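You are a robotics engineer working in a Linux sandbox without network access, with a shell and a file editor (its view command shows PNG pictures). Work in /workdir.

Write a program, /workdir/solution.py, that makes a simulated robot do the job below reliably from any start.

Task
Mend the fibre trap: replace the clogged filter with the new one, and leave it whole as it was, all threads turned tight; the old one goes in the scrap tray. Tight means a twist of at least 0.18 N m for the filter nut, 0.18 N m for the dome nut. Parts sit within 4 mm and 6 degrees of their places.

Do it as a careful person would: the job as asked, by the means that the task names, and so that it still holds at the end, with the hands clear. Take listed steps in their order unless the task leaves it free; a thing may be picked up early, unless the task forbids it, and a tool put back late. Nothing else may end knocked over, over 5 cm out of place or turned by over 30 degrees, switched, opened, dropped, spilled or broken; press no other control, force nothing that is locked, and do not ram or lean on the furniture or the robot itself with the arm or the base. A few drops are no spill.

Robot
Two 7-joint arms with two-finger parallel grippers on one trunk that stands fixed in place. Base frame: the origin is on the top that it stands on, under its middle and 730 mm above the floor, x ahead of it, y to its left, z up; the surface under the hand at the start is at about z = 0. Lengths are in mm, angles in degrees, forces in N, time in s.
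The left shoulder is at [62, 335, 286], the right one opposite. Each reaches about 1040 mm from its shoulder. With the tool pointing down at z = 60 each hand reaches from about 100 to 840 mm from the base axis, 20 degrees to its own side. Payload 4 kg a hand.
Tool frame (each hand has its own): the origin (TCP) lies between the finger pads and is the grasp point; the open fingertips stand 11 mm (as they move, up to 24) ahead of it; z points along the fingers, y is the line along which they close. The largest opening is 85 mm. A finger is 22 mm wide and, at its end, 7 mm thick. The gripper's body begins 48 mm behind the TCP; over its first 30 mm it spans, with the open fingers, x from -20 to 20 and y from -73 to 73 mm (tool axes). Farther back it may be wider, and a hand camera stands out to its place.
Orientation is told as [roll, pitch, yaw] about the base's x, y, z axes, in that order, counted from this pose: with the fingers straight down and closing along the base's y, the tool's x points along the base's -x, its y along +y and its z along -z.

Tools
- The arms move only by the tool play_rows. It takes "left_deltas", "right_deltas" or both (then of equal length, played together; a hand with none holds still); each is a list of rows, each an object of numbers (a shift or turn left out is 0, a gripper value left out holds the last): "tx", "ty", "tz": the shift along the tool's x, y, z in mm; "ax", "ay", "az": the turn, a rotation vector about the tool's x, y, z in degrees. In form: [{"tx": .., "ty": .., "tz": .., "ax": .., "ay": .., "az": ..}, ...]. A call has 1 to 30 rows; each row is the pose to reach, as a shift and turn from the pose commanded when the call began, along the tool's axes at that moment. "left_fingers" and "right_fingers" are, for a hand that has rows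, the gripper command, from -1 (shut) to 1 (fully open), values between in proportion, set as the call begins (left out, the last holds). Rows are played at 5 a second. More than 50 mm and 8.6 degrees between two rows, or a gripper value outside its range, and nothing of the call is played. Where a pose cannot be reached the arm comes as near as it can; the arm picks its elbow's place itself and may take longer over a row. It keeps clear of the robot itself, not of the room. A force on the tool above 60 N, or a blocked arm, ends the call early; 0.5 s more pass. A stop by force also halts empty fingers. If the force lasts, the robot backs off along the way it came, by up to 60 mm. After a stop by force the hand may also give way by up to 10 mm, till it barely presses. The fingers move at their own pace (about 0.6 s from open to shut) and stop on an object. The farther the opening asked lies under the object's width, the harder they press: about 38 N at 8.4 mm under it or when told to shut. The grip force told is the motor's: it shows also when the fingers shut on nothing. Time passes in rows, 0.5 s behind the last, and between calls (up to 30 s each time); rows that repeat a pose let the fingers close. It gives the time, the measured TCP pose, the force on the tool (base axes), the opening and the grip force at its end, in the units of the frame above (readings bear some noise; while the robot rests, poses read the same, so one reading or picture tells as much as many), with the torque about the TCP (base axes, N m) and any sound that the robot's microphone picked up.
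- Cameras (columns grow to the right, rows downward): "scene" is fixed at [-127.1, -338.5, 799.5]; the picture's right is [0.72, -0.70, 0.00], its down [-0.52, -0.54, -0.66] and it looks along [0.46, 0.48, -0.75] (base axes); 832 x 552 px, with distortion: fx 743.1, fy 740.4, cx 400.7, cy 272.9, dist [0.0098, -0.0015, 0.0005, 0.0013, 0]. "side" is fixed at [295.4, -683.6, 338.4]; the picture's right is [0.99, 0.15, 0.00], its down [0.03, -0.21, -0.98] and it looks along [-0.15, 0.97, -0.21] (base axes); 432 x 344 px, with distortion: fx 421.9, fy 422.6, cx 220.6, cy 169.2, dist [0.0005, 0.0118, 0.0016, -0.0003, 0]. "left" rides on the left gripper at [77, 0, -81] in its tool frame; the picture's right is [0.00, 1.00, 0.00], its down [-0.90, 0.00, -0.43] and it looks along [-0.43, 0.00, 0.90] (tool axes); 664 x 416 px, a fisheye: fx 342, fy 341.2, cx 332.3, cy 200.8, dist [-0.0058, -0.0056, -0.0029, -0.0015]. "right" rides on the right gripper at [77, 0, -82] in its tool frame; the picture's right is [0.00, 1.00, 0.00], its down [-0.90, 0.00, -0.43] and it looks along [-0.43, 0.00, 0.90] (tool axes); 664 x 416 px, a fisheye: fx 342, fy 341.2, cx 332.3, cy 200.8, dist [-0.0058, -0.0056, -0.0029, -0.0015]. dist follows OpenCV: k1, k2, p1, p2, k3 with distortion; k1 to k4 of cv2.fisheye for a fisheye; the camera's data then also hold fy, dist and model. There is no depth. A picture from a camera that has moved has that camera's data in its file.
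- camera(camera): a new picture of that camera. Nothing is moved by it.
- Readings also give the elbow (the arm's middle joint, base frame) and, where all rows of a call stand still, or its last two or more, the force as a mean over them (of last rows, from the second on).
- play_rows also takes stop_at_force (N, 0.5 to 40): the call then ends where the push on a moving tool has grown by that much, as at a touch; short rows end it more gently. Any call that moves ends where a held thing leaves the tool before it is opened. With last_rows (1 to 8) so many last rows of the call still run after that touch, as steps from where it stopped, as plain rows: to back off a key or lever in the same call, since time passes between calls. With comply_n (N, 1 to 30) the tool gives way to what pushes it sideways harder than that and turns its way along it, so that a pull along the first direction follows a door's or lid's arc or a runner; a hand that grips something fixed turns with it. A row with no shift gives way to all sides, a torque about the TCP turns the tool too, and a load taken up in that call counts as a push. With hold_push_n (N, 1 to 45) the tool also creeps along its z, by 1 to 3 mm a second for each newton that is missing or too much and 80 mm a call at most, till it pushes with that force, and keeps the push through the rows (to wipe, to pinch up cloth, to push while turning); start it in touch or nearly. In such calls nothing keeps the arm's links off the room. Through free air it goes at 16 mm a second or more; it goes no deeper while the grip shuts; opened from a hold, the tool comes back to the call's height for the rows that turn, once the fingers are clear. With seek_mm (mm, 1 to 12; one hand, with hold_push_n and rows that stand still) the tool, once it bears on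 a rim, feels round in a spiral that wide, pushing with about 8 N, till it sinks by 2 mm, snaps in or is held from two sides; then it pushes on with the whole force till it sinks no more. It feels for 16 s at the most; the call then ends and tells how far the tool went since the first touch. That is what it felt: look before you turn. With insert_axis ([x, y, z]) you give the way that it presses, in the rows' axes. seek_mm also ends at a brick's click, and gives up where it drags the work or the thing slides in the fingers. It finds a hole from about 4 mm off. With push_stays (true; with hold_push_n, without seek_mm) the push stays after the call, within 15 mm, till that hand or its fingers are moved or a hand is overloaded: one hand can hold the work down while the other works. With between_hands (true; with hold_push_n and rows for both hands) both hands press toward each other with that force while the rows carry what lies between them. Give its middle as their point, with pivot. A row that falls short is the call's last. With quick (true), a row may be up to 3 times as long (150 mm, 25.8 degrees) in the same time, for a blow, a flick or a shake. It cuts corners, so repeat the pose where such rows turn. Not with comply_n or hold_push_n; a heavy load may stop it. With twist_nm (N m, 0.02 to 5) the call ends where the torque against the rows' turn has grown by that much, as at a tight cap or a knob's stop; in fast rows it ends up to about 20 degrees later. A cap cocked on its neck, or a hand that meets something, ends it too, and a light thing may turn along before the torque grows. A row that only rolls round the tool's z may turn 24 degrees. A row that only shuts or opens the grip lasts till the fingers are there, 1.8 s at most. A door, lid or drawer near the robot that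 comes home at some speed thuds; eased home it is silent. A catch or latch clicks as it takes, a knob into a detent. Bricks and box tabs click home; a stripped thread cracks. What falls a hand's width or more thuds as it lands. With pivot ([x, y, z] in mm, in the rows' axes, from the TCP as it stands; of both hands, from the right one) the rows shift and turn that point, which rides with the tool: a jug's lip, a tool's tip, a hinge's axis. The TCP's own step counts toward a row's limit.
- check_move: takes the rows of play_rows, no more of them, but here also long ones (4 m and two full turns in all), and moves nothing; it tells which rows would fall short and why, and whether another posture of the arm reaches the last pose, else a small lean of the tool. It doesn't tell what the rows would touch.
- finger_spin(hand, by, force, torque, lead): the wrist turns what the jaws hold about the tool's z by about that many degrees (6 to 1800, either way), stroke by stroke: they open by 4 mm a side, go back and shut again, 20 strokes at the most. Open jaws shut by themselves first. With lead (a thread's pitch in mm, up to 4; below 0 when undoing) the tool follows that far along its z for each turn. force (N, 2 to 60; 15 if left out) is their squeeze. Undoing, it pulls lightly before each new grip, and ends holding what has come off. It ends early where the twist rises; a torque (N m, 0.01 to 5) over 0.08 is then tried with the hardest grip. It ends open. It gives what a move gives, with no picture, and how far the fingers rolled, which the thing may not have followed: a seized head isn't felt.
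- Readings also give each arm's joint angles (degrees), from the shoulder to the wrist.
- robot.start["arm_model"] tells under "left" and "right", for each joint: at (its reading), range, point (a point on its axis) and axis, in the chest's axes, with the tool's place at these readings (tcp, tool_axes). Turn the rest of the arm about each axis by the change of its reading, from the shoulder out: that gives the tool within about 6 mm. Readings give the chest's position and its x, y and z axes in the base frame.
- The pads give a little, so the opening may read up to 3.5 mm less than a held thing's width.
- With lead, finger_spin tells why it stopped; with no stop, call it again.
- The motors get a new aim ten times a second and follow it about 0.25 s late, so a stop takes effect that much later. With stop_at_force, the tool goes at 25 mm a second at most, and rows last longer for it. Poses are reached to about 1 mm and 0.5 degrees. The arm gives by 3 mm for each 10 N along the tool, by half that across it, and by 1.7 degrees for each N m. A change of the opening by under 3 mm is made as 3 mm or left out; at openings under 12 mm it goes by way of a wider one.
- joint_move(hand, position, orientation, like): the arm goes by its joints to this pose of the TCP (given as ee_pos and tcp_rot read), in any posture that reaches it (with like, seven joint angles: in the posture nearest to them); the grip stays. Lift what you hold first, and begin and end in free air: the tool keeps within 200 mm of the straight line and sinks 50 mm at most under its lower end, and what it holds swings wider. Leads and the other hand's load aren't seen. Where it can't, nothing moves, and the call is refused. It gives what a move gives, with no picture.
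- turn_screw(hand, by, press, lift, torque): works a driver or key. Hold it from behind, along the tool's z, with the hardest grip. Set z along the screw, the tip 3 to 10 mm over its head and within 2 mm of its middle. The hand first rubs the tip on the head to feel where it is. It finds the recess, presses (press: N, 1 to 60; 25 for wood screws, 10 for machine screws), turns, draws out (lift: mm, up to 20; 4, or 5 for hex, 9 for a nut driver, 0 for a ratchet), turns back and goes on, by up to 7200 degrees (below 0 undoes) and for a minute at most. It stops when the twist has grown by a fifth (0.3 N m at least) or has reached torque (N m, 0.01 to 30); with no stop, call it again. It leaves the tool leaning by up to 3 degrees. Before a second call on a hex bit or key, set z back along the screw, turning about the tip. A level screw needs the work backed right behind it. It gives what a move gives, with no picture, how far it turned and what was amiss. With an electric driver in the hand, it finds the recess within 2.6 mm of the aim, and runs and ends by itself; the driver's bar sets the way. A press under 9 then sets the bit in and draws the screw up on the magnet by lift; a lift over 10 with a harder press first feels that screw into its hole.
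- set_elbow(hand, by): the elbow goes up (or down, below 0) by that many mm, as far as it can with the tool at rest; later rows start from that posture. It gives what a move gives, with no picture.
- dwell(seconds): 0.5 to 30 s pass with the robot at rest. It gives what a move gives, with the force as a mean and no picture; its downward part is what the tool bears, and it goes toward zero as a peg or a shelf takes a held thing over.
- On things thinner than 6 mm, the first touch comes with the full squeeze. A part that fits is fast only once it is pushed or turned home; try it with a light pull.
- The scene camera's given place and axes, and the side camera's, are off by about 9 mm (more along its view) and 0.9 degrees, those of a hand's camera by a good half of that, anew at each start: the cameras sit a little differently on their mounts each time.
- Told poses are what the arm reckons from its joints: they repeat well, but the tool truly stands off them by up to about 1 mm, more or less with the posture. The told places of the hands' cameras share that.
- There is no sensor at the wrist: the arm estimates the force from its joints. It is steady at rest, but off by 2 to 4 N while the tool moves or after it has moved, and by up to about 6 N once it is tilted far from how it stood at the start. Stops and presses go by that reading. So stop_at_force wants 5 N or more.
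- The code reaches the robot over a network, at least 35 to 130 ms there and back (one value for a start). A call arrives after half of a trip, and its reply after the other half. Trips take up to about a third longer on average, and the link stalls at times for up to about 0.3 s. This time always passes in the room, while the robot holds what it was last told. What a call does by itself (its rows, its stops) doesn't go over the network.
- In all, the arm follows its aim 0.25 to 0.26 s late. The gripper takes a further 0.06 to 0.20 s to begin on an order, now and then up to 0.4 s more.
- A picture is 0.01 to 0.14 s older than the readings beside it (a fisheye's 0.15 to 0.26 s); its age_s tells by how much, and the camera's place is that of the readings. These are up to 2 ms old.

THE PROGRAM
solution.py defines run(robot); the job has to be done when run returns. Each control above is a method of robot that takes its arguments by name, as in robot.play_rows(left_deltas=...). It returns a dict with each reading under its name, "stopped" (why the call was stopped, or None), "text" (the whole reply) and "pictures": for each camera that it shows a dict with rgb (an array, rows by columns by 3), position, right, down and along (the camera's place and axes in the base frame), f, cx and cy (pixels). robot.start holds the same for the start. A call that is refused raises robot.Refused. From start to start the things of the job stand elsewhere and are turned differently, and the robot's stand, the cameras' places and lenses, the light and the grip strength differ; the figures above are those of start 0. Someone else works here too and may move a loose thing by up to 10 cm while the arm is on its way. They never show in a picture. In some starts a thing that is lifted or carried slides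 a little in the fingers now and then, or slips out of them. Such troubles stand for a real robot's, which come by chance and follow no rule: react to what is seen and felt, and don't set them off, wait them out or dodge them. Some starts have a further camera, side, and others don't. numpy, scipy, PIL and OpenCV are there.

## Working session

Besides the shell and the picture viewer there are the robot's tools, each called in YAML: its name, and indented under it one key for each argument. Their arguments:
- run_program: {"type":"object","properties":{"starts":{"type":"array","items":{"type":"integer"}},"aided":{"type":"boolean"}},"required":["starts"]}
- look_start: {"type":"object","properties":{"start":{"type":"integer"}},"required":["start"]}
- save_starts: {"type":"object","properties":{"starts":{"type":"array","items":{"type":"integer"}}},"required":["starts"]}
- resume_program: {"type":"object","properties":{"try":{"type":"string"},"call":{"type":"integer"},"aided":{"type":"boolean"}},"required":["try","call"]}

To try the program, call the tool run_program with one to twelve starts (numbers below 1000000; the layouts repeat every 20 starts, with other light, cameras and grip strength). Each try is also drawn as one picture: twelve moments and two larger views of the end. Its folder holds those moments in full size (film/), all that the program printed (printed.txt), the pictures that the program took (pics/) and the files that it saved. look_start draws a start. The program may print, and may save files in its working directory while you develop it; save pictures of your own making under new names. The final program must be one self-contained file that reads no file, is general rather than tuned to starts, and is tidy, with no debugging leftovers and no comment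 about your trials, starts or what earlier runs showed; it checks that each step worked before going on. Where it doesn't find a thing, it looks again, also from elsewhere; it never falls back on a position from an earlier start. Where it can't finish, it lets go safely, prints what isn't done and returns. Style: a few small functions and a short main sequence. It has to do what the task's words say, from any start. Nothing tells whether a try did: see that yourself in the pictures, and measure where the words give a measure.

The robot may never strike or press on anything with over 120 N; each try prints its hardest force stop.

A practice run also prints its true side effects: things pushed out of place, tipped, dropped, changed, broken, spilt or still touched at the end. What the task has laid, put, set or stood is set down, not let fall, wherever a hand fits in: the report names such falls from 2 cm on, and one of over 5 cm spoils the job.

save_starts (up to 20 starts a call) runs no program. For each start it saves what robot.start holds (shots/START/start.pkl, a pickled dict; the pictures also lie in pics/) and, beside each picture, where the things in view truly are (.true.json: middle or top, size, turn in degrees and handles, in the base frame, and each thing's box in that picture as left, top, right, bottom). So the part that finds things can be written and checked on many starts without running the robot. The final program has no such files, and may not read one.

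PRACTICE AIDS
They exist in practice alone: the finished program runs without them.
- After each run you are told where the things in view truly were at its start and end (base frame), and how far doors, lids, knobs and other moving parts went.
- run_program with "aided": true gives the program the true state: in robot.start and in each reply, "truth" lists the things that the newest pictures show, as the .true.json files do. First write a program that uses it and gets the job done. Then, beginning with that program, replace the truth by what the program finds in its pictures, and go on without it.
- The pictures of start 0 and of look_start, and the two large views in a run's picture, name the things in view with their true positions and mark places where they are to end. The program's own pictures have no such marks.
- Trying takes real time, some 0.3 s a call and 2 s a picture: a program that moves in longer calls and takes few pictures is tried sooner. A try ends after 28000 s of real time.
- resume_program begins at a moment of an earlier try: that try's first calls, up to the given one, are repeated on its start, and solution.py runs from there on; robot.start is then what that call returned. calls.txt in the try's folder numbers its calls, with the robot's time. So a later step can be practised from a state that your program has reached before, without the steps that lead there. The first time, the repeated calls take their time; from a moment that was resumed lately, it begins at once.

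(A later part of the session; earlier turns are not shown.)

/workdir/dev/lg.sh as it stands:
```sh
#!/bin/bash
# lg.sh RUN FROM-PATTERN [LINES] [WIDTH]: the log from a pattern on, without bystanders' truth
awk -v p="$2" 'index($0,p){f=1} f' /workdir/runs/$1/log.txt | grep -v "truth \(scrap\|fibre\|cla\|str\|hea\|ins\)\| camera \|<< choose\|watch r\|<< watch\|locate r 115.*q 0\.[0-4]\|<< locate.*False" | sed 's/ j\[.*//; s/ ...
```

run_program:
  starts: [40,41,42,43,44,45,47,48,49,50,51,52]
  aided: true

```text
start 40: the program ran to its end; ended at 1252 s after 597 calls; force stops 0; side effects: ft disc is still touched; picture: runs/033_start40/film.png
truly, at the start (base frame, mm): new filter middle [295.0, -162.0, 34.0], turned 53.0 degrees; foam sleeve middle [237.0, 30.0, 51.0], turned -90.0 degrees; filter lid middle [237.0, 30.0, 92.0], turned -90.0 degrees; trap dome middle [237.0, 30.0, 106.0], turned -90.0 degrees; filter nut middle [237.0, 30.0, 105.0], turned -90.0 degrees; dome nut middle [237.0, 118.0, 63.0], turned -90.0 degrees; dome nut middle [237.0, -58.0, 63.0], turned -90.0 degrees; scrap tray top [336.0, 334.0, 4.0], turned -105.0 degrees; fibre trap leaflet middle [483.0, -1.0, 133.0], turned -90.0 degrees; scrap tray middle [336.0, 334.0, 15.0], turned -105.0 degrees; clamp bar middle [247.0, -327.0, 21.0], turned 0.0 degrees; clamp bar middle [247.0, -375.0, 21.0], turned 0.0 degrees; strip holder middle [247.0, -393.0, 9.0], turned -90.0 degrees; heating strip middle [247.0, -420.0, 19.0], turned 0.0 degrees
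truly, at the end (base frame, mm): new filter middle [295.0, -162.0, 34.0], turned 53.0 degrees; foam sleeve middle [540.0, -334.0, 773.0], turned 179.0 degrees; filter lid middle [503.0, -334.0, 790.0], turned 179.0 degrees; trap dome middle [159.0, -180.0, 56.0], turned -45.0 degrees; filter nut middle [91.0, 152.0, 7.0], turned -97.0 degrees; dome nut middle [236.0, 184.0, 7.0], turned 54.0 degrees; dome nut middle [299.0, 209.0, 7.0], turned 133.0 degrees; scrap tray top [336.0, 334.0, 4.0], turned -105.0 degrees
remove: it slipped out of the fingers
remove: something is in the way
remove: something is in the way
remove: something is in the way
remove: something is in the way
recover: something is in the way
recover: something is in the way
recover: something is in the way
recover: something is in the way
Not done: remove lid remove sleeve scrap clogged filter refit new filter refit sleeve refit lid refit filter nut refit dome refit right dome nut refit left dome nut
calls 597 t 1252.1 cpu 37

start 41: the program ran to its end; ended at 1253 s after 591 calls; force stops 0; side effects: ft disc is still touched; picture: runs/033_start41/film.png
truly, at the start (base frame, mm): new filter middle [223.0, -208.0, 34.0], turned -86.0 degrees; foam sleeve middle [237.0, -20.0, 51.0], turned -90.0 degrees; filter lid middle [237.0, -20.0, 92.0], turned -90.0 degrees; trap dome middle [237.0, -20.0, 106.0], turned -90.0 degrees; filter nut middle [237.0, -20.0, 105.0], turned -90.0 degrees; dome nut middle [237.0, 68.0, 63.0], turned -90.0 degrees; dome nut middle [237.0, -108.0, 63.0], turned -90.0 degrees; scrap tray top [364.0, 250.0, 4.0], turned -75.0 degrees; fibre trap leaflet middle [484.0, -125.0, 133.0], turned -96.0 degrees; scrap tray middle [364.0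, 250.0, 15.0], turned -75.0 degrees; clamp bar middle [247.0, -377.0, 21.0], turned 0.0 degrees; clamp bar middle [247.0, -425.0, 21.0], turned 0.0 degrees
truly, at the end (base frame, mm): new filter middle [223.0, -208.0, 34.0], turned -86.0 degrees; foam sleeve middle [540.0, 336.0, 773.0], turned 1.0 degrees; filter lid middle [502.0, 336.0, 790.0], turned 1.0 degrees; trap dome middle [160.0, 191.0, 56.0], turned -120.0 degrees; filter nut middle [289.0, -230.0, 7.0], turned 112.0 degrees; dome nut middle [308.0, 138.0, 7.0], turned -37.0 degrees; dome nut middle [98.0, -150.0, 7.0], turned 54.0 degrees; clogged filter middle [237.0, -20.0, 48.0], turned -90.0 degrees; scrap tray top [364.0, 250.0, 4.0], turned -75.0 degrees
remove: something is in the way
remove: something is in the way
remove: something is in the way
remove: something is in the way
recover: something is in the way
recover: something is in the way
recover: something is in the way
recover: something is in the way
Not done: remove lid remove sleeve scrap clogged filter refit new filter refit sleeve refit lid refit filter nut refit dome refit right dome nut refit left dome nut
calls 591 t 1252.6 cpu 38

start 42: the program ran to its end; ended at 957 s after 446 calls; force stops 0; side effects: ft dome is still touched; picture: runs/033_start42/film.png
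truly, at the start (base frame, mm): new filter middle [111.0, -106.0, 34.0], turned -25.0 degrees; foam sleeve middle [237.0, 30.0, 51.0], turned -90.0 degrees; filter lid middle [237.0, 30.0, 92.0], turned -90.0 degrees; trap dome middle [237.0, 30.0, 106.0], turned -90.0 degrees; filter nut middle [237.0, 30.0, 105.0], turned -90.0 degrees; dome nut middle [237.0, 118.0, 63.0], turned -90.0 degrees; dome nut middle [237.0, -58.0, 63.0], turned -90.0 degrees; scrap tray top [240.0, 245.0, 4.0], turned -125.0 degrees; fibre trap leaflet middle [528.0, 110.0, 133.0], turned -90.0 degrees; scrap tray middle [240.0, 245.0, 15.0], turned -125.0 degrees; clamp bar middle [247.0, -327.0, 21.0], turned 0.0 degrees; clamp bar middle [247.0, -375.0, 21.0], turned 0.0 degrees; strip holder middle [247.0, -393.0, 9.0], turned -90.0 degrees
truly, at the end (base frame, mm): new filter middle [111.0, -106.0, 34.0], turned -25.0 degrees; foam sleeve middle [237.0, 30.0, 51.0], turned -90.0 degrees; filter lid middle [237.0, 30.0, 92.0], turned -90.0 degrees; trap dome middle [547.0, 335.0, 771.0], turned -94.0 degrees; filter nut middle [237.0, 30.0, 105.0], turned -90.0 degrees; dome nut middle [88.0, 151.0, 7.0], turned -68.0 degrees; dome nut middle [179.0, -180.0, 7.0], turned -114.0 degrees; scrap tray top [240.0, 245.0, 4.0], turned -125.0 degrees
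remove: something is in the way
remove: something is in the way
remove: something is in the way
remove: something is in the way
recover: something is in the way
recover: something is in the way
recover: something is in the way
recover: something is in the way
Not done: remove dome remove filter nut remove lid remove sleeve scrap clogged filter refit new filter refit sleeve refit lid refit filter nut refit dome refit right dome nut refit left dome nut
calls 446 t 957.2 cpu 38

start 43: the program ran to its end; ended at 1231 s after 565 calls; force stops 0; side effects: ft disc is still touched; picture: runs/033_start43/film.png
truly, at the start (base frame, mm): new filter middle [129.0, -193.0, 34.0], turned -176.0 degrees; foam sleeve middle [287.0, -70.0, 51.0], turned -90.0 degrees; filter lid middle [287.0, -70.0, 92.0], turned -90.0 degrees; trap dome middle [287.0, -70.0, 106.0], turned -90.0 degrees; filter nut middle [287.0, -70.0, 105.0], turned -90.0 degrees; dome nut middle [287.0, 18.0, 63.0], turned -90.0 degrees; dome nut middle [287.0, -158.0, 63.0], turned -90.0 degrees; scrap tray top [274.0, 129.0, 4.0], turned -102.0 degrees; fibre trap leaflet middle [489.0, -67.0, 133.0], turned -97.0 degrees; clamp bar middle [297.0, -427.0, 21.0], turned 0.0 degrees; clamp bar middle [297.0, -475.0, 21.0], turned 0.0 degrees; strip holder middle [297.0, -493.0, 9.0], turned -90.0 degrees; heating strip middle [297.0, -520.0, 19.0], turned 0.0 degrees; insulating bar middle [297.0, -562.0, 25.0], turned 0.0 degrees; scrap tray middle [274.0, 129.0, 15.0], turned -102.0 degrees
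truly, at the end (base frame, mm): new filter middle [129.0, -193.0, 34.0], turned -176.0 degrees; foam sleeve middle [539.0, -334.0, 775.0], turned -175.0 degrees; filter lid middle [501.0, -334.0, 792.0], turned -175.0 degrees; trap dome middle [111.0, 140.0, 56.0], turned -60.0 degrees; filter nut middle [341.0, 242.0, 7.0], turned -171.0 degrees; dome nut middle [251.0, 260.0, 7.0], turned -14.0 degrees; dome nut middle [252.0, -251.0, 7.0], turned -5.0 degrees; clogged filter middle [287.0, -70.0, 48.0], turned -90.0 degrees; scrap tray top [274.0, 129.0, 4.0], turned -102.0 degrees
remove: something is in the way
remove: something is in the way
remove: something is in the way
remove: something is in the way
recover: something is in the way
recover: something is in the way
recover: something is in the way
recover: something is in the way
Not done: remove lid remove sleeve scrap clogged filter refit new filter refit sleeve refit lid refit filter nut refit dome refit right dome nut refit left dome nut
calls 565 t 1231.0 cpu 38

start 44: the program ran to its end; ended at 1317 s after 635 calls; force stops 0; side effects: ft disc is still touched; picture: runs/033_start44/film.png
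truly, at the start (base frame, mm): new filter middle [97.0, -179.0, 34.0], turned -102.0 degrees; foam sleeve middle [237.0, -20.0, 51.0], turned -90.0 degrees; filter lid middle [237.0, -20.0, 92.0], turned -90.0 degrees; trap dome middle [237.0, -20.0, 106.0], turned -90.0 degrees; filter nut middle [237.0, -20.0, 105.0], turned -90.0 degrees; dome nut middle [237.0, 68.0, 63.0], turned -90.0 degrees; dome nut middle [237.0, -108.0, 63.0], turned -90.0 degrees; scrap tray top [265.0, 233.0, 4.0], turned -92.0 degrees; fibre trap leaflet middle [481.0, -76.0, 133.0], turned -98.0 degrees; scrap tray middle [265.0, 233.0, 15.0], turned -92.0 degrees; clamp bar middle [247.0, -377.0, 21.0], turned 0.0 degrees; clamp bar middle [247.0, -425.0, 21.0], turned 0.0 degrees
truly, at the end (base frame, mm): new filter middle [97.0, -179.0, 34.0], turned -102.0 degrees; foam sleeve middle [538.0, -336.0, 774.0], turned 180.0 degrees; filter lid middle [501.0, -335.0, 790.0], turned 180.0 degrees; trap dome middle [240.0, -239.0, 56.0], turned -30.0 degrees; filter nut middle [160.0, 182.0, 7.0], turned -97.0 degrees; dome nut middle [119.0, 150.0, 7.0], turned -67.0 degrees; dome nut middle [98.0, -118.0, 7.0], turned -10.0 degrees; clogged filter middle [236.0, -20.0, 48.0], turned -90.0 degrees; scrap tray top [265.0, 233.0, 4.0], turned -92.0 degrees
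remove: something is in the way
remove: something is in the way
remove: something is in the way
remove: something is in the way
recover: something is in the way
recover: something is in the way
recover: something is in the way
recover: something is in the way
Not done: remove lid remove sleeve scrap clogged filter refit new filter refit sleeve refit lid refit filter nut refit dome refit right dome nut refit left dome nut
calls 635 t 1316.9 cpu 40

start 45: the program ran to its end; ended at 955 s after 471 calls; force stops 0; side effects: ft dome is still touched; picture: runs/033_start45/film.png
truly, at the start (base frame, mm): new filter middle [198.0, -135.0, 34.0], turned -175.0 degrees; foam sleeve middle [237.0, 30.0, 51.0], turned -90.0 degrees; filter lid middle [237.0, 30.0, 92.0], turned -90.0 degrees; trap dome middle [237.0, 30.0, 106.0], turned -90.0 degrees; filter nut middle [237.0, 30.0, 105.0], turned -90.0 degrees; dome nut middle [237.0, 118.0, 63.0], turned -90.0 degrees; dome nut middle [237.0, -58.0, 63.0], turned -90.0 degrees; scrap tray top [343.0, 339.0, 4.0], turned -86.0 degrees; fibre trap leaflet middle [479.0, 2.0, 133.0], turned -88.0 degrees; scrap tray middle [343.0, 339.0, 15.0], turned -86.0 degrees; clamp bar middle [247.0, -327.0, 21.0], turned 0.0 degrees
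truly, at the end (base frame, mm): new filter middle [198.0, -135.0, 34.0], turned -175.0 degrees; foam sleeve middle [237.0, 30.0, 51.0], turned -90.0 degrees; filter lid middle [237.0, 30.0, 92.0], turned -90.0 degrees; trap dome middle [547.0, 335.0, 771.0], turned -90.0 degrees; filter nut middle [237.0, 30.0, 105.0], turned -90.0 degrees; dome nut middle [231.0, 229.0, 7.0], turned -24.0 degrees; dome nut middle [280.0, -181.0, 7.0], turned 55.0 degrees; scrap tray top [343.0, 339.0, 4.0], turned -86.0 degrees
remove: something is in the way
remove: something is in the way
remove: something is in the way
remove: something is in the way
recover: something is in the way
recover: something is in the way
recover: something is in the way
recover: something is in the way
Not done: remove dome remove filter nut remove lid remove sleeve scrap clogged filter refit new filter refit sleeve refit lid refit filter nut refit dome refit right dome nut refit left dome nut
calls 471 t 954.9 cpu 38

start 47: the program ran to its end; ended at 1449 s after 739 calls; force stops 0; side effects: none; picture: runs/033_start47/film.png
truly, at the start (base frame, mm): new filter middle [223.0, -278.0, 34.0], turned -16.0 degrees; foam sleeve middle [237.0, -20.0, 51.0], turned -90.0 degrees; filter lid middle [237.0, -20.0, 92.0], turned -90.0 degrees; trap dome middle [237.0, -20.0, 106.0], turned -90.0 degrees; filter nut middle [237.0, -20.0, 105.0], turned -90.0 degrees; dome nut middle [237.0, 68.0, 63.0], turned -90.0 degrees; dome nut middle [237.0, -108.0, 63.0], turned -90.0 degrees; scrap tray top [374.0, 275.0, 4.0], turned -125.0 degrees; fibre trap leaflet middle [494.0, -84.0, 133.0], turned -99.0 degrees; scrap tray middle [374.0, 275.0, 15.0], turned -125.0 degrees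; clamp bar middle [247.0, -377.0, 21.0], turned 0.0 degrees; clamp bar middle [247.0, -425.0, 21.0], turned 0.0 degrees; strip holder middle [247.0, -443.0, 9.0], turned -90.0 degrees; heating strip middle [247.0, -470.0, 19.0], turned 0.0 degrees; insulating bar middle [247.0, -512.0, 25.0], turned 0.0 degrees
truly, at the end (base frame, mm): new filter middle [237.0, -19.0, 48.0], turned -166.0 degrees; foam sleeve middle [162.0, -193.0, 35.0], turned -2.0 degrees; filter lid middle [301.0, -230.0, 7.0], turned -168.0 degrees; trap dome middle [209.0, 202.0, 56.0], turned -15.0 degrees; filter nut middle [231.0, -202.0, 7.0], turned -37.0 degrees; dome nut middle [70.0, 162.0, 7.0], turned 82.0 degrees; dome nut middle [99.0, -150.0, 7.0], turned 52.0 degrees; clogged filter middle [380.0, 278.0, 38.0], turned -15.0 degrees; scrap tray top [374.0, 275.0, 4.0], turned -125.0 degrees
refit: the fingers have missed the sleeve
refit: the fingers have missed the sleeve
refit: the fingers have missed the sleeve
refit: the fingers have missed the sleeve
Not done: refit sleeve refit lid refit filter nut refit dome refit right dome nut refit left dome nut
calls 739 t 1449.3 cpu 38

start 48: the program ran to its end; ended at 1519 s after 755 calls; force stops 0; side effects: none; picture: runs/033_start48/film.png
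truly, at the start (base frame, mm): new filter middle [74.0, -227.0, 34.0], turned -127.0 degrees; foam sleeve middle [287.0, -70.0, 51.0], turned -90.0 degrees; filter lid middle [287.0, -70.0, 92.0], turned -90.0 degrees; trap dome middle [287.0, -70.0, 106.0], turned -90.0 degrees; filter nut middle [287.0, -70.0, 105.0], turned -90.0 degrees; dome nut middle [287.0, 18.0, 63.0], turned -90.0 degrees; dome nut middle [287.0, -158.0, 63.0], turned -90.0 degrees; scrap tray top [296.0, 233.0, 4.0], turned -86.0 degrees; fibre trap leaflet middle [551.0, -107.0, 133.0], turned -92.0 degrees; clamp bar middle [297.0, -427.0, 21.0], turned 0.0 degrees; scrap tray middle [296.0, 233.0, 15.0], turned -86.0 degrees; clamp bar middle [297.0, -475.0, 21.0], turned 0.0 degrees; strip holder middle [297.0, -493.0, 9.0], turned -90.0 degrees; heating strip middle [297.0, -520.0, 19.0], turned 0.0 degrees; insulating bar middle [297.0, -562.0, 25.0], turned 0.0 degrees
truly, at the end (base frame, mm): new filter middle [74.0, -227.0, 34.0], turned -127.0 degrees; foam sleeve middle [180.0, -210.0, 35.0], turned -16.0 degrees; filter lid middle [359.0, -300.0, 7.0], turned -94.0 degrees; trap dome middle [149.0, 130.0, 56.0], turned -90.0 degrees; filter nut middle [240.0, -252.0, 7.0], turned -36.0 degrees; dome nut middle [350.0, 110.0, 7.0], turned -7.0 degrees; dome nut middle [131.0, -140.0, 7.0], turned -68.0 degrees; clogged filter middle [297.0, 232.0, 38.0], turned -120.0 degrees; scrap tray top [296.0, 233.0, 4.0], turned -86.0 degrees
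scrap: the scrap tray does not stay where it is
scrap: the scrap tray does not stay where it is
refit: the arm does not reach
refit: the arm does not reach
refit: the arm does not reach
refit: the arm does not reach
Not done: refit new filter refit sleeve refit lid refit filter nut refit dome refit right dome nut refit left dome nut
calls 755 t 1518.8 cpu 51

start 49: the program ran to its end; ended at 1297 s after 618 calls; force stops 0; side effects: ft disc is still touched; picture: runs/033_start49/film.png
truly, at the start (base frame, mm): new filter middle [164.0, -124.0, 34.0], turned -65.0 degrees; foam sleeve middle [237.0, 30.0, 51.0], turned -90.0 degrees; filter lid middle [237.0, 30.0, 92.0], turned -90.0 degrees; trap dome middle [237.0, 30.0, 106.0], turned -90.0 degrees; filter nut middle [237.0, 30.0, 105.0], turned -90.0 degrees; dome nut middle [237.0, 118.0, 63.0], turned -90.0 degrees; dome nut middle [237.0, -58.0, 63.0], turned -90.0 degrees; scrap tray top [184.0, 235.0, 4.0], turned -91.0 degrees; fibre trap leaflet middle [477.0, 70.0, 133.0], turned -78.0 degrees; scrap tray middle [184.0, 235.0, 15.0], turned -91.0 degrees; clamp bar middle [247.0, -327.0, 21.0], turned 0.0 degrees
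truly, at the end (base frame, mm): new filter middle [164.0, -124.0, 34.0], turned -65.0 degrees; foam sleeve middle [539.0, 335.0, 774.0], turned -1.0 degrees; filter lid middle [502.0, 335.0, 791.0], turned -1.0 degrees; trap dome middle [310.0, -171.0, 56.0], turned -120.0 degrees; filter nut middle [199.0, -201.0, 7.0], turned -141.0 degrees; dome nut middle [81.0, 151.0, 7.0], turned -67.0 degrees; dome nut middle [89.0, -162.0, 7.0], turned 111.0 degrees; clogged filter middle [237.0, 30.0, 48.0], turned -90.0 degrees
remove: something is in the way
remove: something is in the way
remove: something is in the way
remove: something is in the way
recover: something is in the way
recover: something is in the way
recover: something is in the way
recover: something is in the way
Not done: remove lid remove sleeve scrap clogged filter refit new filter refit sleeve refit lid refit filter nut refit dome refit right dome nut refit left dome nut
calls 618 t 1297.1 cpu 71

start 50: the program ran to its end; ended at 1279 s after 613 calls; force stops 0; side effects: ft disc is still touched; picture: runs/033_start50/film.png
truly, at the start (base frame, mm): new filter middle [260.0, -243.0, 34.0], turned 106.0 degrees; foam sleeve middle [237.0, -70.0, 51.0], turned -90.0 degrees; filter lid middle [237.0, -70.0, 92.0], turned -90.0 degrees; trap dome middle [237.0, -70.0, 106.0], turned -90.0 degrees; filter nut middle [237.0, -70.0, 105.0], turned -90.0 degrees; dome nut middle [237.0, 18.0, 63.0], turned -90.0 degrees; dome nut middle [237.0, -158.0, 63.0], turned -90.0 degrees; scrap tray top [412.0, 206.0, 4.0], turned -117.0 degrees; fibre trap leaflet middle [456.0, -146.0, 133.0], turned -99.0 degrees; clamp bar middle [247.0, -427.0, 21.0], turned 0.0 degrees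; clamp bar middle [247.0, -475.0, 21.0], turned 0.0 degrees; scrap tray middle [412.0, 206.0, 15.0], turned -117.0 degrees; strip holder middle [247.0, -493.0, 9.0], turned -90.0 degrees; heating strip middle [247.0, -520.0, 19.0], turned 0.0 degrees; insulating bar middle [247.0, -562.0, 25.0], turned 0.0 degrees
truly, at the end (base frame, mm): new filter middle [260.0, -243.0, 34.0], turned 106.0 degrees; foam sleeve middle [540.0, 334.0, 773.0], turned -1.0 degrees; filter lid middle [503.0, 334.0, 790.0], turned -1.0 degrees; trap dome middle [190.0, 163.0, 56.0], turned -15.0 degrees; filter nut middle [312.0, 261.0, 7.0], turned -142.0 degrees; dome nut middle [260.0, 261.0, 7.0], turned -38.0 degrees; dome nut middle [79.0, -160.0, 7.0], turned 51.0 degrees; clogged filter middle [237.0, -70.0, 48.0], turned -90.0 degrees; scrap tray top [412.0, 206.0, 4.0], turned -117.0 degrees
remove: something is in the way
remove: something is in the way
remove: something is in the way
remove: something is in the way
recover: something is in the way
recover: something is in the way
recover: something is in the way
recover: something is in the way
Not done: remove lid remove sleeve scrap clogged filter refit new filter refit sleeve refit lid refit filter nut refit dome refit right dome nut refit left dome nut
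calls 613 t 1278.8 cpu 37

start 51: the program ran to its end; ended at 1278 s after 595 calls; force stops 0; side effects: ft disc is still touched; picture: runs/033_start51/film.png
truly, at the start (base frame, mm): new filter middle [354.0, -201.0, 34.0], turned -41.0 degrees; foam sleeve middle [337.0, 30.0, 51.0], turned -90.0 degrees; filter lid middle [337.0, 30.0, 92.0], turned -90.0 degrees; trap dome middle [337.0, 30.0, 106.0], turned -90.0 degrees; filter nut middle [337.0, 30.0, 105.0], turned -90.0 degrees; dome nut middle [337.0, 118.0, 63.0], turned -90.0 degrees; dome nut middle [337.0, -58.0, 63.0], turned -90.0 degrees; scrap tray top [374.0, 255.0, 4.0], turned 92.0 degrees; scrap tray middle [374.0, 255.0, 15.0], turned 92.0 degrees; fibre trap leaflet middle [576.0, -12.0, 133.0], turned -91.0 degrees; clamp bar middle [347.0, -327.0, 21.0], turned 0.0 degrees; clamp bar middle [347.0, -375.0, 21.0], turned 0.0 degrees; strip holder middle [347.0, -393.0, 9.0], turned -90.0 degrees; heating strip middle [347.0, -420.0, 19.0], turned 0.0 degrees; insulating bar middle [347.0, -462.0, 25.0], turned 0.0 degrees
truly, at the end (base frame, mm): new filter middle [354.0, -201.0, 34.0], turned -41.0 degrees; foam sleeve middle [540.0, 336.0, 774.0], turned 0.0 degrees; filter lid middle [503.0, 336.0, 791.0], turned 0.0 degrees; trap dome middle [150.0, 122.0, 56.0], turned -60.0 degrees; filter nut middle [241.0, -171.0, 7.0], turned 44.0 degrees; dome nut middle [229.0, 232.0, 7.0], turned -53.0 degrees; dome nut middle [170.0, -120.0, 7.0], turned 23.0 degrees; clogged filter middle [337.0, 30.0, 48.0], turned -90.0 degrees; scrap tray top [374.0, 255.0, 4.0], turned 92.0 degrees
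remove: something is in the way
remove: something is in the way
remove: something is in the way
remove: something is in the way
recover: something is in the way
recover: something is in the way
recover: something is in the way
recover: something is in the way
Not done: remove lid remove sleeve scrap clogged filter refit new filter refit sleeve refit lid refit filter nut refit dome refit right dome nut refit left dome nut
calls 595 t 1278.3 cpu 40

start 52: the program ran to its end; ended at 1305 s after 603 calls; force stops 0; side effects: ft disc is still touched; picture: runs/033_start52/film.png
truly, at the start (base frame, mm): new filter middle [414.0, -200.0, 34.0], turned 4.0 degrees; foam sleeve middle [287.0, -20.0, 51.0], turned -90.0 degrees; filter lid middle [287.0, -20.0, 92.0], turned -90.0 degrees; trap dome middle [287.0, -20.0, 106.0], turned -90.0 degrees; filter nut middle [287.0, -20.0, 105.0], turned -90.0 degrees; dome nut middle [287.0, 68.0, 63.0], turned -90.0 degrees; dome nut middle [287.0, -108.0, 63.0], turned -90.0 degrees; scrap tray top [221.0, 202.0, 4.0], turned -29.0 degrees; fibre trap leaflet middle [506.0, 74.0, 133.0], turned -77.0 degrees; clamp bar middle [297.0, -377.0, 21.0], turned 0.0 degrees; clamp bar middle [297.0, -425.0, 21.0], turned 0.0 degrees; scrap tray middle [221.0, 202.0, 15.0], turned -29.0 degrees; heating strip middle [297.0, -470.0, 19.0], turned 0.0 degrees; strip holder middle [297.0, -443.0, 9.0], turned -90.0 degrees; insulating bar middle [297.0, -512.0, 25.0], turned 0.0 degrees
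truly, at the end (base frame, mm): new filter middle [414.0, -200.0, 34.0], turned 4.0 degrees; foam sleeve middle [538.0, -335.0, 773.0], turned -178.0 degrees; filter lid middle [501.0, -335.0, 791.0], turned -178.0 degrees; trap dome middle [239.0, -241.0, 56.0], turned -30.0 degrees; filter nut middle [140.0, -109.0, 7.0], turned -173.0 degrees; dome nut middle [99.0, 140.0, 7.0], turned -66.0 degrees; dome nut middle [80.0, -159.0, 7.0], turned -98.0 degrees; clogged filter middle [288.0, -20.0, 48.0], turned -89.0 degrees; scrap tray top [221.0, 202.0, 4.0], turned -29.0 degrees
remove: something is in the way
remove: something is in the way
remove: something is in the way
remove: something is in the way
recover: something is in the way
recover: something is in the way
recover: something is in the way
recover: something is in the way
Not done: remove lid remove sleeve scrap clogged filter refit new filter refit sleeve refit lid refit filter nut refit dome refit right dome nut refit left dome nut
calls 603 t 1305.1 cpu 40
```

```bash
cd /workdir; for s in 40 41 43 44 47 48 49 50 51 52; do echo "-- $s"; grep -h "see BRIM" runs/033_start$s/log.txt | cut -c1-120; done; dev/lg.sh 033_start41 ">> lift_lid" 75 170
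```

```text
-- 40
   see BRIM lift_lid r 4 [238.05  33.94  16.  ] yaw -89.5 q 0.84 d [ 0.65  4.88 -0.  ] 
-- 41
   see BRIM lift_lid r 4 [237.58 -25.64  16.  ] yaw 90.0 q 0.83 d [ 0.27 -4.89 -0.  ] 
-- 43
   see BRIM lift_lid r 4 [284.68 -66.63  16.  ] yaw -90.2 q 0.73 d [-1.19  4.62 -0.  ] 
-- 44
   see BRIM lift_lid r 4 [235.86 -14.63  16.  ] yaw -89.8 q 0.77 d [-0.49  4.69 -0.  ] 
-- 47
   see BRIM lift_lid r 4 [238.17 -19.62  16.  ] yaw 89.9 q 0.64 d [ 1.52 -0.38  0.  ] 
-- 48
   see BRIM lift_lid r 4 [288.59 -70.38  16.  ] yaw -90.3 q 0.62 d [0.61 0.51 0.  ] 
-- 49
   see BRIM lift_lid r 4 [237.58  24.6   16.  ] yaw 90.1 q 0.79 d [ 0.66 -5.42 -0.  ] 
-- 50
   see BRIM lift_lid r 4 [236.96 -74.76  16.  ] yaw 89.9 q 0.80 d [ 0.23 -5.33 -0.  ] 
-- 51
   see BRIM lift_lid r 4 [336.4   26.08  16.  ] yaw 90.2 q 0.82 d [-0.17 -4.08 -0.  ] 
-- 52
   see BRIM lift_lid r 4 [287.77 -14.14  16.  ] yaw -89.9 q 0.70 d [ 1.17  4.57 -0.  ] 
>> lift_lid . left lid @447
#448 t1056.4 L 2x[0.0, 0.0, 0.0, 0.0] {gap: 73.0} -> [236.5, -21.2, 215.3] [0.3, 0.0, 89.7] F[-0.3, 1.7, 1.2] Tz -0.35 gap 73.6/0.0
#449 t1060.9 L 20x[0.0, 0.0, 59.3, 0.0] {saf: 10.0} -> [236.9, -21.0, 155.7] [0.3, 0.0, 89.7] F[-1.4, -0.7, 1.3] Tz -0.36 gap 73.6/0.0
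#450 t1065.5 L 20x[-0.5, -0.3, 59.3, 0.0] {saf: 10.0} -> [237.2, -20.2, 96.3] [0.3, 0.0, 89.7] F[-1.3, -1.6, 1.1] Tz -0.18 gap 73.6/0.0
#451 t1067.4 L 7x[0.3, 0.0, 20.6, 0.0] {saf: 10.0} -> [237.3, -20.2, 75.5] [0.3, 0.0, 89.7] F[-0.4, 0.1, 0.3] Tz -0.24 gap 73.6/0.1
#452 t1068.1 L 1x[0.3, -0.0, 0.0, 3.5]  -> [236.6, -20.8, 75.8] [0.3, 0.0, 86.4] F[-0.4, -0.4, 0.8] Tz -0.18 gap 73.6/0.1
#453 t1068.9 L 1x[-0.1, -0.4, 0.0, 1.5]  -> [237.3, -20.3, 75.5] [0.3, 0.0, 85.0] F[0.2, 1.1, 0.9] Tz -0.24 gap 73.6/0.0
#454 t1069.7 L 1x[0.3, -0.0, 0.0, 0.7]  -> [237.5, -20.5, 75.9] [0.3, 0.0, 84.5] F[-1.1, 1.5, 1.2] Tz -0.27 gap 73.6/0.1
#455 t1070.4 L 1x[0.2, 0.1, 0.0, 0.4]  -> [236.8, -21.4, 75.9] [0.3, 0.0, 84.0] F[0.3, 1.4, -0.4] Tz -0.25 gap 73.6/0.0
#456 t1071.2 L 1x[-0.4, -0.3, 0.0, 0.1]  -> [237.3, -20.4, 75.5] [0.3, 0.0, 84.0] F[0.0, 0.9, 1.4] Tz -0.26 gap 73.6/0.1
#457 t1073.0 L 2x[0.0, 0.0, 0.0, 0.0] {gap: 0.0} -> [237.4, -21.3, 75.9] [0.0, 0.0, 84.0] F[-0.9, 0.1, -0.5] Tz -0.41 gap 56.8/40.3
      truth foam sleeve [238.0, -20.0, 51.0] yaw -90.0 tilt 1 [16.0, 86.0]
      truth filter lid [237.0, -20.0, 92.0] yaw -90.0 tilt 1 [85.0, 99.0]
#458 t1074.1 L 3x[0.0, 0.0, -7.1, 0.0] {saf: 10.0} -> [237.5, -21.0, 82.6] [0.0, 0.0, 84.0] F[0.9, 0.3, -1.7] Tz -0.39 gap 56.8/40.6
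      truth foam sleeve [238.0, -19.0, 58.0] yaw -90.0 tilt 1 [23.0, 93.0]
      truth filter lid [237.0, -19.0, 99.0] yaw -90.0 tilt 1 [92.0, 106.0]
#459 t1075.3 L 3x[0.0, 0.0, 7.6, 0.0] {saf: 7} -> [237.5, -21.3, 76.1] [0.0, 0.1, 83.9] F[-1.0, 0.6, 1.9] Tz -0.27 gap 56.8/40.7
#460 t1076.6 L 2x[0.0, 0.0, 0.0, 0.0] {gap: 73.0} -> [237.5, -21.3, 76.0] [0.1, 0.1, 83.9] F[-0.9, 0.6, 0.8] Tz -0.26 gap 72.9/0.1
#461 t1078.6 L 7x[0.0, 0.0, -19.0, 0.0] {saf: 10.0} -> [237.3, -21.1, 94.3] [0.0, 0.1, 84.0] F[-0.6, 0.9, 0.3] Tz -0.59 gap 72.9/0.0
#462 t1079.3 L 1x[-0.2, 0.0, 0.0, -7.1]  -> [237.5, -21.1, 94.1] [0.1, 0.1, 91.3] F[-0.2, 0.1, -1.5] Tz -0.29 gap 72.9/0.0
#463 t1080.1 L 1x[-0.2, 0.1, 0.0, -2.8]  -> [237.3, -21.1, 94.0] [0.1, 0.1, 93.5] F[0.3, -0.2, -0.5] Tz -0.22 gap 72.9/0.0
#464 t1080.8 L 1x[-0.2, -0.0, 0.0, -1.4]  -> [237.6, -20.6, 94.6] [0.1, 0.0, 95.3] F[-0.4, 1.1, -0.2] Tz -0.28 gap 72.9/0.0
#465 t1081.6 L 1x[0.1, 0.2, 0.0, -0.4]  -> [237.5, -20.6, 94.4] [0.1, 0.0, 95.3] F[-0.4, 0.4, 0.8] Tz -0.23 gap 72.9/0.1
#466 t1082.3 L 1x[0.1, 0.1, 0.0, -0.4]  -> [237.5, -20.6, 94.3] [0.1, 0.0, 95.8] F[0.0, 0.9, 1.2] Tz -0.25 gap 72.9/0.1
#467 t1084.2 L 2x[0.0, 0.0, 0.0, 0.0] {gap: 0.0} -> [237.5, -20.7, 94.5] [0.1, 0.0, 95.8] F[0.4, 0.5, 1.5] Tz -0.23 gap 57.8/41.3
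#468 t1085.3 L 3x[0.0, 0.0, -7.5, 0.0] {saf: 10.0} -> [237.4, -20.5, 102.3] [0.1, 0.1, 95.8] F[-0.4, -0.5, -0.6] Tz -0.31 gap 57.8/40.1
      truth foam sleeve [237.0, -19.0, 58.0] yaw -90.0 tilt 0 [24.0, 93.0]
      truth filter lid [237.0, -19.0, 99.0] yaw -90.0 tilt 0 [93.0, 106.0]
#469 t1086.4 L 3x[0.0, 0.0, 8.3, 0.0] {saf: 7} -> [237.7, -20.8, 94.6] [0.1, 0.0, 95.9] F[-0.5, 0.2, 1.1] Tz -0.15 gap 57.8/40.6
#470 t1087.6 L 2x[0.0, 0.0, 0.0, 0.0] {gap: 73.0} -> [237.6, -20.7, 93.6] [0.1, 0.0, 95.9] F[-0.6, -0.4, -0.5] Tz -0.09 gap 73.3/0.1
#471 t1088.9 L 4x[0.0, 0.0, -58.6, 6.0]  -> [237.3, -20.5, 152.8] [-0.1, 0.3, 90.1] F[-0.6, -0.3, -0.3] Tz -0.28 gap 73.3/0.1
>> straddle left lid @471
#472 t1090.7 L 4x[0.2, -0.0, 0.0, 0.0] {gap: 38.0} -> [237.3, -20.7, 152.8] [0.2, 0.0, 90.1] F[-0.5, -0.9, 0.2] Tz -0.3 gap 38.3/0.0
#473 t1092.2 L 5x[0.0, 0.0, 22.8, 0.0] {saf: 10.0} -> [236.9, -20.5, 128.9] [0.3, -0.1, 90.1] F[-0.9, 0.3, 0.0] Tz -0.04 gap 38.3/0.0
   see LID confirm r 8 [237.67 -20.7   85.  ] yaw 0.0 q 0.57 d [0.36 0.04 0.  ] err [ 0.67 -0.7   0.  ] tyaw -90.0 tilt 0
#476 t1094.1 L 1x[0.1, -0.4, 0.0, 0.1]  -> [238.1, -21.1, 129.3] [0.2, -0.1, 90.1] F[-2.1, -0.2, 0.5] Tz -0.13 gap 38.3/0.0
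#477 t1094.8 L 1x[-0.2, 0.3, 0.0, 0.1]  -> [237.4, -20.4, 129.1] [0.2, -0.1, 89.6] F[-1.4, 0.9, 1.0] Tz -0.1 gap 38.3/0.2
#478 t1095.5 L 1x[0.2, -0.2, 0.0, -0.2]  -> [237.4, -20.5, 129.2] [0.2, -0.1, 89.6] F[-1.5, 0.8, 0.8] Tz -0.11 gap 38.3/0.1
#479 t1097.1 L 5x[0.0, 0.0, 14.7, 0.0] {saf: 10.0} -> [237.6, -20.9, 114.0] [0.3, -0.1, 89.6] F[-0.2, -0.1, 0.2] Tz -0.21 gap 38.3/0.1
>> lift left lid @479
#480 t1098.2 L 2x[0.0, 0.0, 0.0, 0.0] {gap: 0.0} -> [237.6, -20.6, 114.9] [0.1, 0.1, 90.0] F[0.6, -0.1, 0.6] Tz -0.24 gap 24.1/40.6
      truth foam sleeve [238.0, -20.0, 50.0] yaw -90.0 tilt 0 [16.0, 85.0]
      truth filter lid [237.0, -20.0, 91.0] yaw -90.0 tilt 0 [85.0, 98.0]
#481 t1100.8 L 10x[0.0, 0.0, -37.0, 0.0] {saf: 15} -> [237.4, -21.0, 151.9] [0.0, 0.1, 90.0] F[-1.0, 0.5, -1.6] Tz -0.34 gap 24.1/40.6
      truth foam sleeve [238.0, -20.0, 87.0] yaw -90.0 tilt 0 [53.0, 122.0]
      truth filter lid [237.0, -20.0, 128.0] yaw -90.0 tilt 0 [122.0, 135.0]
      truth clogged filter [237.0, -20.0, 48.0] yaw -90.0 tilt 0 [14.0, 82.0]
   see LID check_load r 10 [237.56 -20.33 121.7 ] yaw 0.0 q 0.57 d [0.03 0.77 0.  ] err [ 0.56 -0.33 -0.3 ] tyaw -90.0 tilt 0
   load lid hang [-1.14 -0.07 29.9 ] skew -90.00 free [-1.03 -0.12 29.74] share 0.60 gap 24.1
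#484 t1103.0 L 3x[0.0, 0.0, -11.3, 0.0] {saf: 10.0} -> [237.3, -20.6, 162.6] [0.0, 0.1, 90.0] F[-0.4, 0.7, -0.4] Tz -0.39 gap 24.1/40.2
      truth foam sleeve [237.0, -20.0, 98.0] yaw -90.0 tilt 0 [64.0, 133.0]
      truth filter lid [237.0, -20.0, 139.0] yaw -90.0 tilt 0 [133.0, 146.0]
      truth foam sleeve [237.0, -20.0, 99.0] yaw -90.0 tilt 0 [64.0, 134.0]
      truth filter lid [237.0, -20.0, 140.0] yaw -90.0 tilt 0 [133.0, 147.0]
   see BRIM lift_lid r 4 [237.58 -25.64  16.  ] yaw 90.0 q 0.83 d [ 0.27 -4.89 -0.  ] 
>> set_down . left @486
#487 t1105.4 L 2x[0.0, 0.0, -51.8, 0.0]  -> [237.4, -20.5, 215.5] [0.0, 0.1, 90.0] F[-1.1, -0.7, -1.4] Tz -0.38 gap 24.1/40.7
      truth foam sleeve [238.0, -20.0, 151.0] yaw -90.0 tilt 0 [116.0, 185.0]
      truth filter lid [237.0, -20.0, 192.0] yaw -90.0 tilt 0 [185.0, 198.0]
#488 t1108.3 L 12x[0.0, 0.2, 0.5, -90.2]  -> [237.4, -21.1, 214.1] [0.2, -0.1, -179.9] F[-1.9, -0.1, 1.8] Tz -0.2 gap 24.1/40.8
      truth foam sleeve [237.0, -21.0, 150.0] yaw 0.0 tilt 0 [115.0, 184.0]
      truth filter lid [237.0, -21.0, 191.0] yaw 0.0 tilt 0 [184.0, 197.0]
#489 t1110.1 L 6x[-87.2, 170.0, 0.0, 0.0]  -> [149.7, -190.4, 214.0] [0.0, 0.0, 179.9] F[-0.3, 0.5, 0.0] Tz -0.23 gap 24.1/41.3
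      truth foam sleeve [149.0, -190.0, 149.0] yaw 0.0 tilt 0 [115.0, 184.0]
      truth filter lid [149.0, -190.0, 190.0] yaw 0.0 tilt 0 [184.0, 197.0]
      truth foam sleeve [149.0, -190.0, 150.0] yaw 0.0 tilt 0 [115.0, 184.0]
      truth filter lid [149.0, -190.0, 191.0] yaw 0.0 tilt 0 [184.0, 197.0]
   see FILTER_NUT locate r 115 [ 288.1  -344.94    0.  ] yaw 0.0 q -0.00 d [  -1.17 -114.11   -0.  ] err [  -0.9  -114.94    0.  ] tyaw 112.0 tilt 0
   see FILTER_NUT locate r 115 [ 268.18 -345.49    0.  ] yaw -0.0 q -0.00 d [ -21.08 -114.66    0.  ] err [ -20.82 -115.49    0.  ] tyaw 112.0 tilt 0
   see LID check_load r 10 [ 149.14 -190.56  184.3 ] yaw 89.9 q 0.65 d [0.54 0.07 0.  ] err [ 0.14 -0.56  0.3 ] tyaw 0.0 tilt 0
   load lid hang [-0.65 -0.16 29.9 ] skew -90.00 free [ 0.31 -0.15 28.87] share 0.66 gap 24.1
#494 t1113.2 L 1x[0.5, -0.0, 0.0, -0.1]  -> [150.8, -191.4, 214.0] [0.1, -0.1, 179.9] F[-0.1, 0.1, -1.0] Tz -0.26 gap 24.1/40.9
      truth foam sleeve [150.0, -191.0, 149.0] yaw 0.0 tilt 0 [115.0, 184.0]
      truth filter lid [150.0, -191.0, 190.0] yaw 0.0 tilt 0 [184.0, 197.0]
#495 t1113.9 L 1x[-0.1, -0.5, 0.0, -0.1]  -> [150.6, -190.0, 213.9] [0.1, -0.1, 179.9] F[-1.0, 1.3, -1.6] Tz -0.27 gap 24.1/40.9
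```

View /workdir/runs/033_start41/film.png

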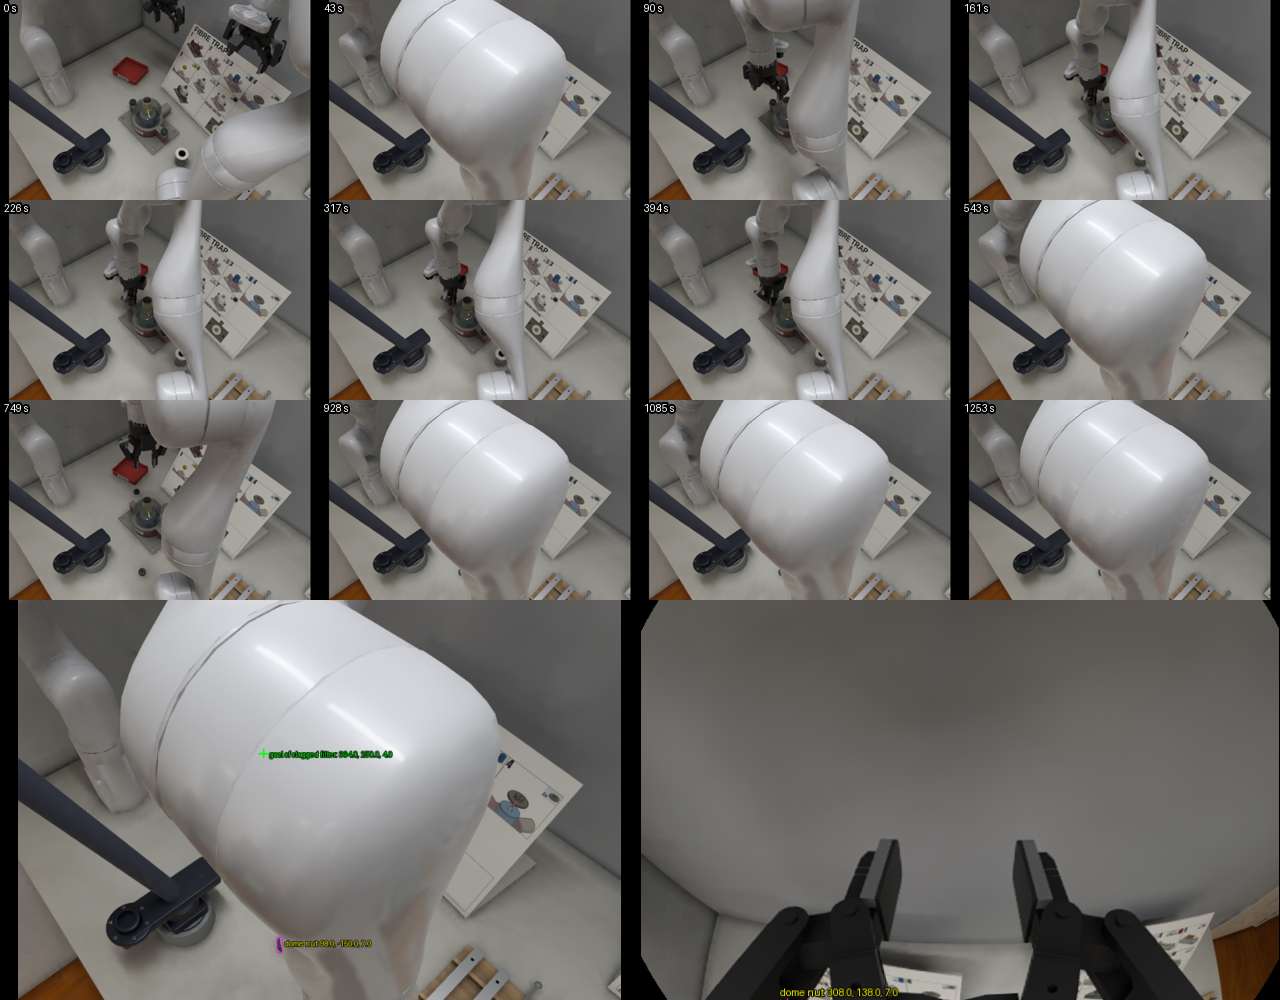

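```bash
cd /workdir && cat dev/xb.sh; for n in 1 2 3 4 5; do echo "#### y$n"; cat dev/y$n.py | cut -c1-200; done; ls runs
```

```text
#!/bin/bash
# build an experiment: sources + wrapper + file that defines experiment(robot)
cd /workdir
cat src/[a-z]_*.py dev/wrap.py $1 > solution.py
cat >> solution.py <<'F'
_run = experiment
F
python3 -m py_compile solution.py
#### y1
def sl(robot, tag):
    robot.camera(camera='right')
    T = {t['name']: t for t in robot.truth}
    print(tag, *[(n[:8], T[n]['foot_top_z'][0], T[n]['yaw']) for n in ('filter lid', 'foam sleeve', 'clogged filter') if n in T])
def experiment(robot):
    robot.start = robot.dwell(seconds=0.5)
    h = Hand(robot, 'right'); p = h.pos.copy()
    sl(robot, 'start')
    h.move(p + 10*UP, step=3); sl(robot, 'up')
    for k in range(3): robot.dwell(seconds=20); sl(robot, 'wait')
    h.feel(p - 4*UP, 1.5, 6); sl(robot, 'pressed'); print(h.pos - p)
    h.move(p + 10*UP, step=3); sl(robot, 'up')
    h.feel(p - 4*UP, 1.5, 6); sl(robot, 'pressed')
    h.move(h.aim, -70); sl(robot, 'twisted'); h.move(h.aim, -90); sl(robot, 'twisted')
    h.move(p + 10*UP, step=3); sl(robot, 'up')
    h.feel(p - 8*UP, 1.5, 15); sl(robot, 'pressed'); print(h.pos - p)
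    h.move(h.aim, -40); sl(robot, 'twisted'); h.move(h.aim, -90); sl(robot, 'twisted')
    h.move(p + 10*UP, step=3); sl(robot, 'up')
    h.move(p + 32*UP, step=3); sl(robot, 'up')
    for d in (3, 6, 9, 12):
        h.feel(p + [d, 0, 32], 1, 8); sl(robot, 'side')
#### y2
def sl(robot, tag):
    robot.camera(camera='right')
    T = {t['name']: t for t in robot.truth}
    print(tag, *[(n[:8], T[n]['centre'][:2], T[n]['foot_top_z'][0], T[n]['yaw'], T[n]['tilt']) for n in ('filter lid', 'foam sleeve') if n in T])
def experiment(robot):
    robot.start = robot.dwell(seconds=0.5)
    h = Hand(robot, 'right'); p = h.pos.copy()
    h.grip(74); h.move(p - 14*UP, step=5); h.grip(50); sl(robot, 'grip %s' % h.gap)
    h.move(p + 110*UP, step=10); sl(robot, 'up')
    h.move(np.array([200., 230, 225]), -135); sl(robot, 'far %s' % h.gap)
    h.feel(np.array([200., 230, 90])); h.feel(np.array([200., 230, 83]), 1.5, 7); sl(robot, 'down %s' % h.pos)
    h.grip(74); h.move(h.aim + 35*UP); sl(robot, 'free')
    h.move(h.aim - 34*UP, step=5); h.grip(0); sl(robot, 'grip %s' % h.gap)
    h.move(np.array([200., 230, 225])); h.move(p + 110*UP, -90); sl(robot, 'back')
    h.feel(p + 18*UP); h.settle(p, -90); h.feel(p - 17*UP, 1.5, 7); sl(robot, 'in %s' % (h.pos - p))
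    h.grip(74); h.move(p, step=5); sl(robot, 'free')
    h.grip(0); h.move(p + 10*UP, step=3); sl(robot, 'boss up'); h.move(p, step=3)
    for f in (10, 20):
        h.move(h.aim, -50, hold_push_n=f); sl(robot, 'twist %d' % f); h.move(p, -90)
        h.move(p + 10*UP, step=3); sl(robot, 'boss up'); h.move(p, step=3)
#### y3
def sl(robot, tag):
    robot.camera(camera='right')
    T = {t['name']: t for t in robot.truth}
    print(tag, *[(n[:8], T[n]['centre'][:2], T[n]['foot_top_z'][0], T[n]['yaw'], T[n]['tilt']) for n in ('filter lid', 'foam sleeve') if n in T])
def experiment(robot):
    robot.start = robot.dwell(seconds=0.5)
    h = Hand(robot, 'right'); p = h.pos.copy()
    h.grip(72); print(h.feel(at_height(p, 68), 3, 8), h.pos); sl(robot, 'low')
    h.grip(54); sl(robot, 'grip %s' % h.gap)
    h.grip(72); h.move(p, step=5); sl(robot, 'free')
    h.grip(0); h.move(p + 10*UP, step=3); sl(robot, 'boss up'); h.move(p, step=3)
    h.grip(72); h.feel(at_height(p, 68), 3, 8); h.grip(54)
    print(h.feel(at_height(p, 150), 4, 15)); sl(robot, 'up %s' % h.gap)
    h.move(at_height(p, 225))
    h.move(np.array([200., 230, 225]), -135); sl(robot, 'far %s' % h.gap)
    h.feel(np.array([200., 230, 62])); h.feel(np.array([200., 230, 50]), 1.5, 7); sl(robot, 'down %s' % h.pos)
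    h.grip(72); h.move(at_height(h.aim, 98.5), step=10); sl(robot, 'free')
    h.grip(0); h.move(h.aim + 10*UP, step=3); sl(robot, 'boss up')
#### y4
def sl(robot, tag):
    robot.camera(camera='right')
    T = {t['name']: t for t in robot.truth}
    print(tag, *[(n[:8], T[n]['centre'][:2], T[n]['foot_top_z'][0], T[n]['yaw'], T[n]['tilt']) for n in ('filter lid', 'foam sleeve') if n in T])
def experiment(robot):
    robot.start = robot.dwell(seconds=0.5)
    h = Hand(robot, 'right'); p = h.pos.copy()
    for step in (5, 10, 20, 20, 4):
        h.move(p + 19.9*UP, step=step); sl(robot, 'up %d' % step); h.move(p, step=4)
#### y5
def sl(robot, tag):
    robot.camera(camera='right')
    T = {t['name']: t for t in robot.truth}
    print(tag, *[(n[:8], T[n]['centre'][:2], T[n]['foot_top_z'][0], T[n]['yaw'], T[n]['tilt']) for n in ('filter lid', 'foam sleeve', 'clogged filter') if n in T])
def experiment(robot):
    robot.start = robot.dwell(seconds=0.5)
    h = Hand(robot, 'right'); p = h.pos.copy()
    h.grip(72); h.feel(at_height(p, 73), 3, 8)
    h.grip(0); sl(robot, 'grip %s' % h.gap)
    print(h.feel(at_height(p, 150), 4, 15)); sl(robot, 'up %s' % h.gap)
    h.move(at_height(p, 225))
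    h.move(np.array([200., 230, 225]), -135); sl(robot, 'far %s' % h.gap)
    h.feel(np.array([200., 230, 67])); h.feel(np.array([200., 230, 54]), 1.5, 7); sl(robot, 'down %s' % h.pos)
    h.grip(72); h.move(at_height(h.aim, 110), step=10); sl(robot, 'free')
    h.feel(at_height(h.aim, 57), 3); h.grip(0); h.move(at_height(h.aim, 225)); h.move(at_height(p, 225), -90); sl(robot, 'back %s' % h.gap)
    h.feel(at_height(p, 145)); h.settle(p, -90); print(h.feel(at_height(p, 70), 1.5, 7)); sl(robot, 'in %s' % h.pos)
    h.grip(72); h.move(p, step=10); sl(robot, 'free')
    h.grip(0)
    for z in (20, 40, 60, 80, 110): h.move(p + z*UP, step=10); sl(robot, 'boss up')
    h.move(np.array([200., 230, 225]), -135); sl(robot, 'far')
002_start0
003_start0
004_start0
005_start0
006_start0
007_start0
008_start0
009_start0
010_start0
011_start0
012_start0
013_start0
014_start0
015_start0
016_start12
016_start19
016_start3
016_start7
017_start20
017_start21
017_start22
017_start23
018_start24
018_start25
018_start26
019_start26
020_start26
021_start26
022_start26
023_start26
024_start26
025_start26
026_start26
027_start26
028_start26
029_start26
030_start26
031_start26
032_start26
033_start40
033_start41
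033_start42
033_start43
033_start44
033_start45
033_start47
033_start48
033_start49
033_start50
033_start51
033_start52
```

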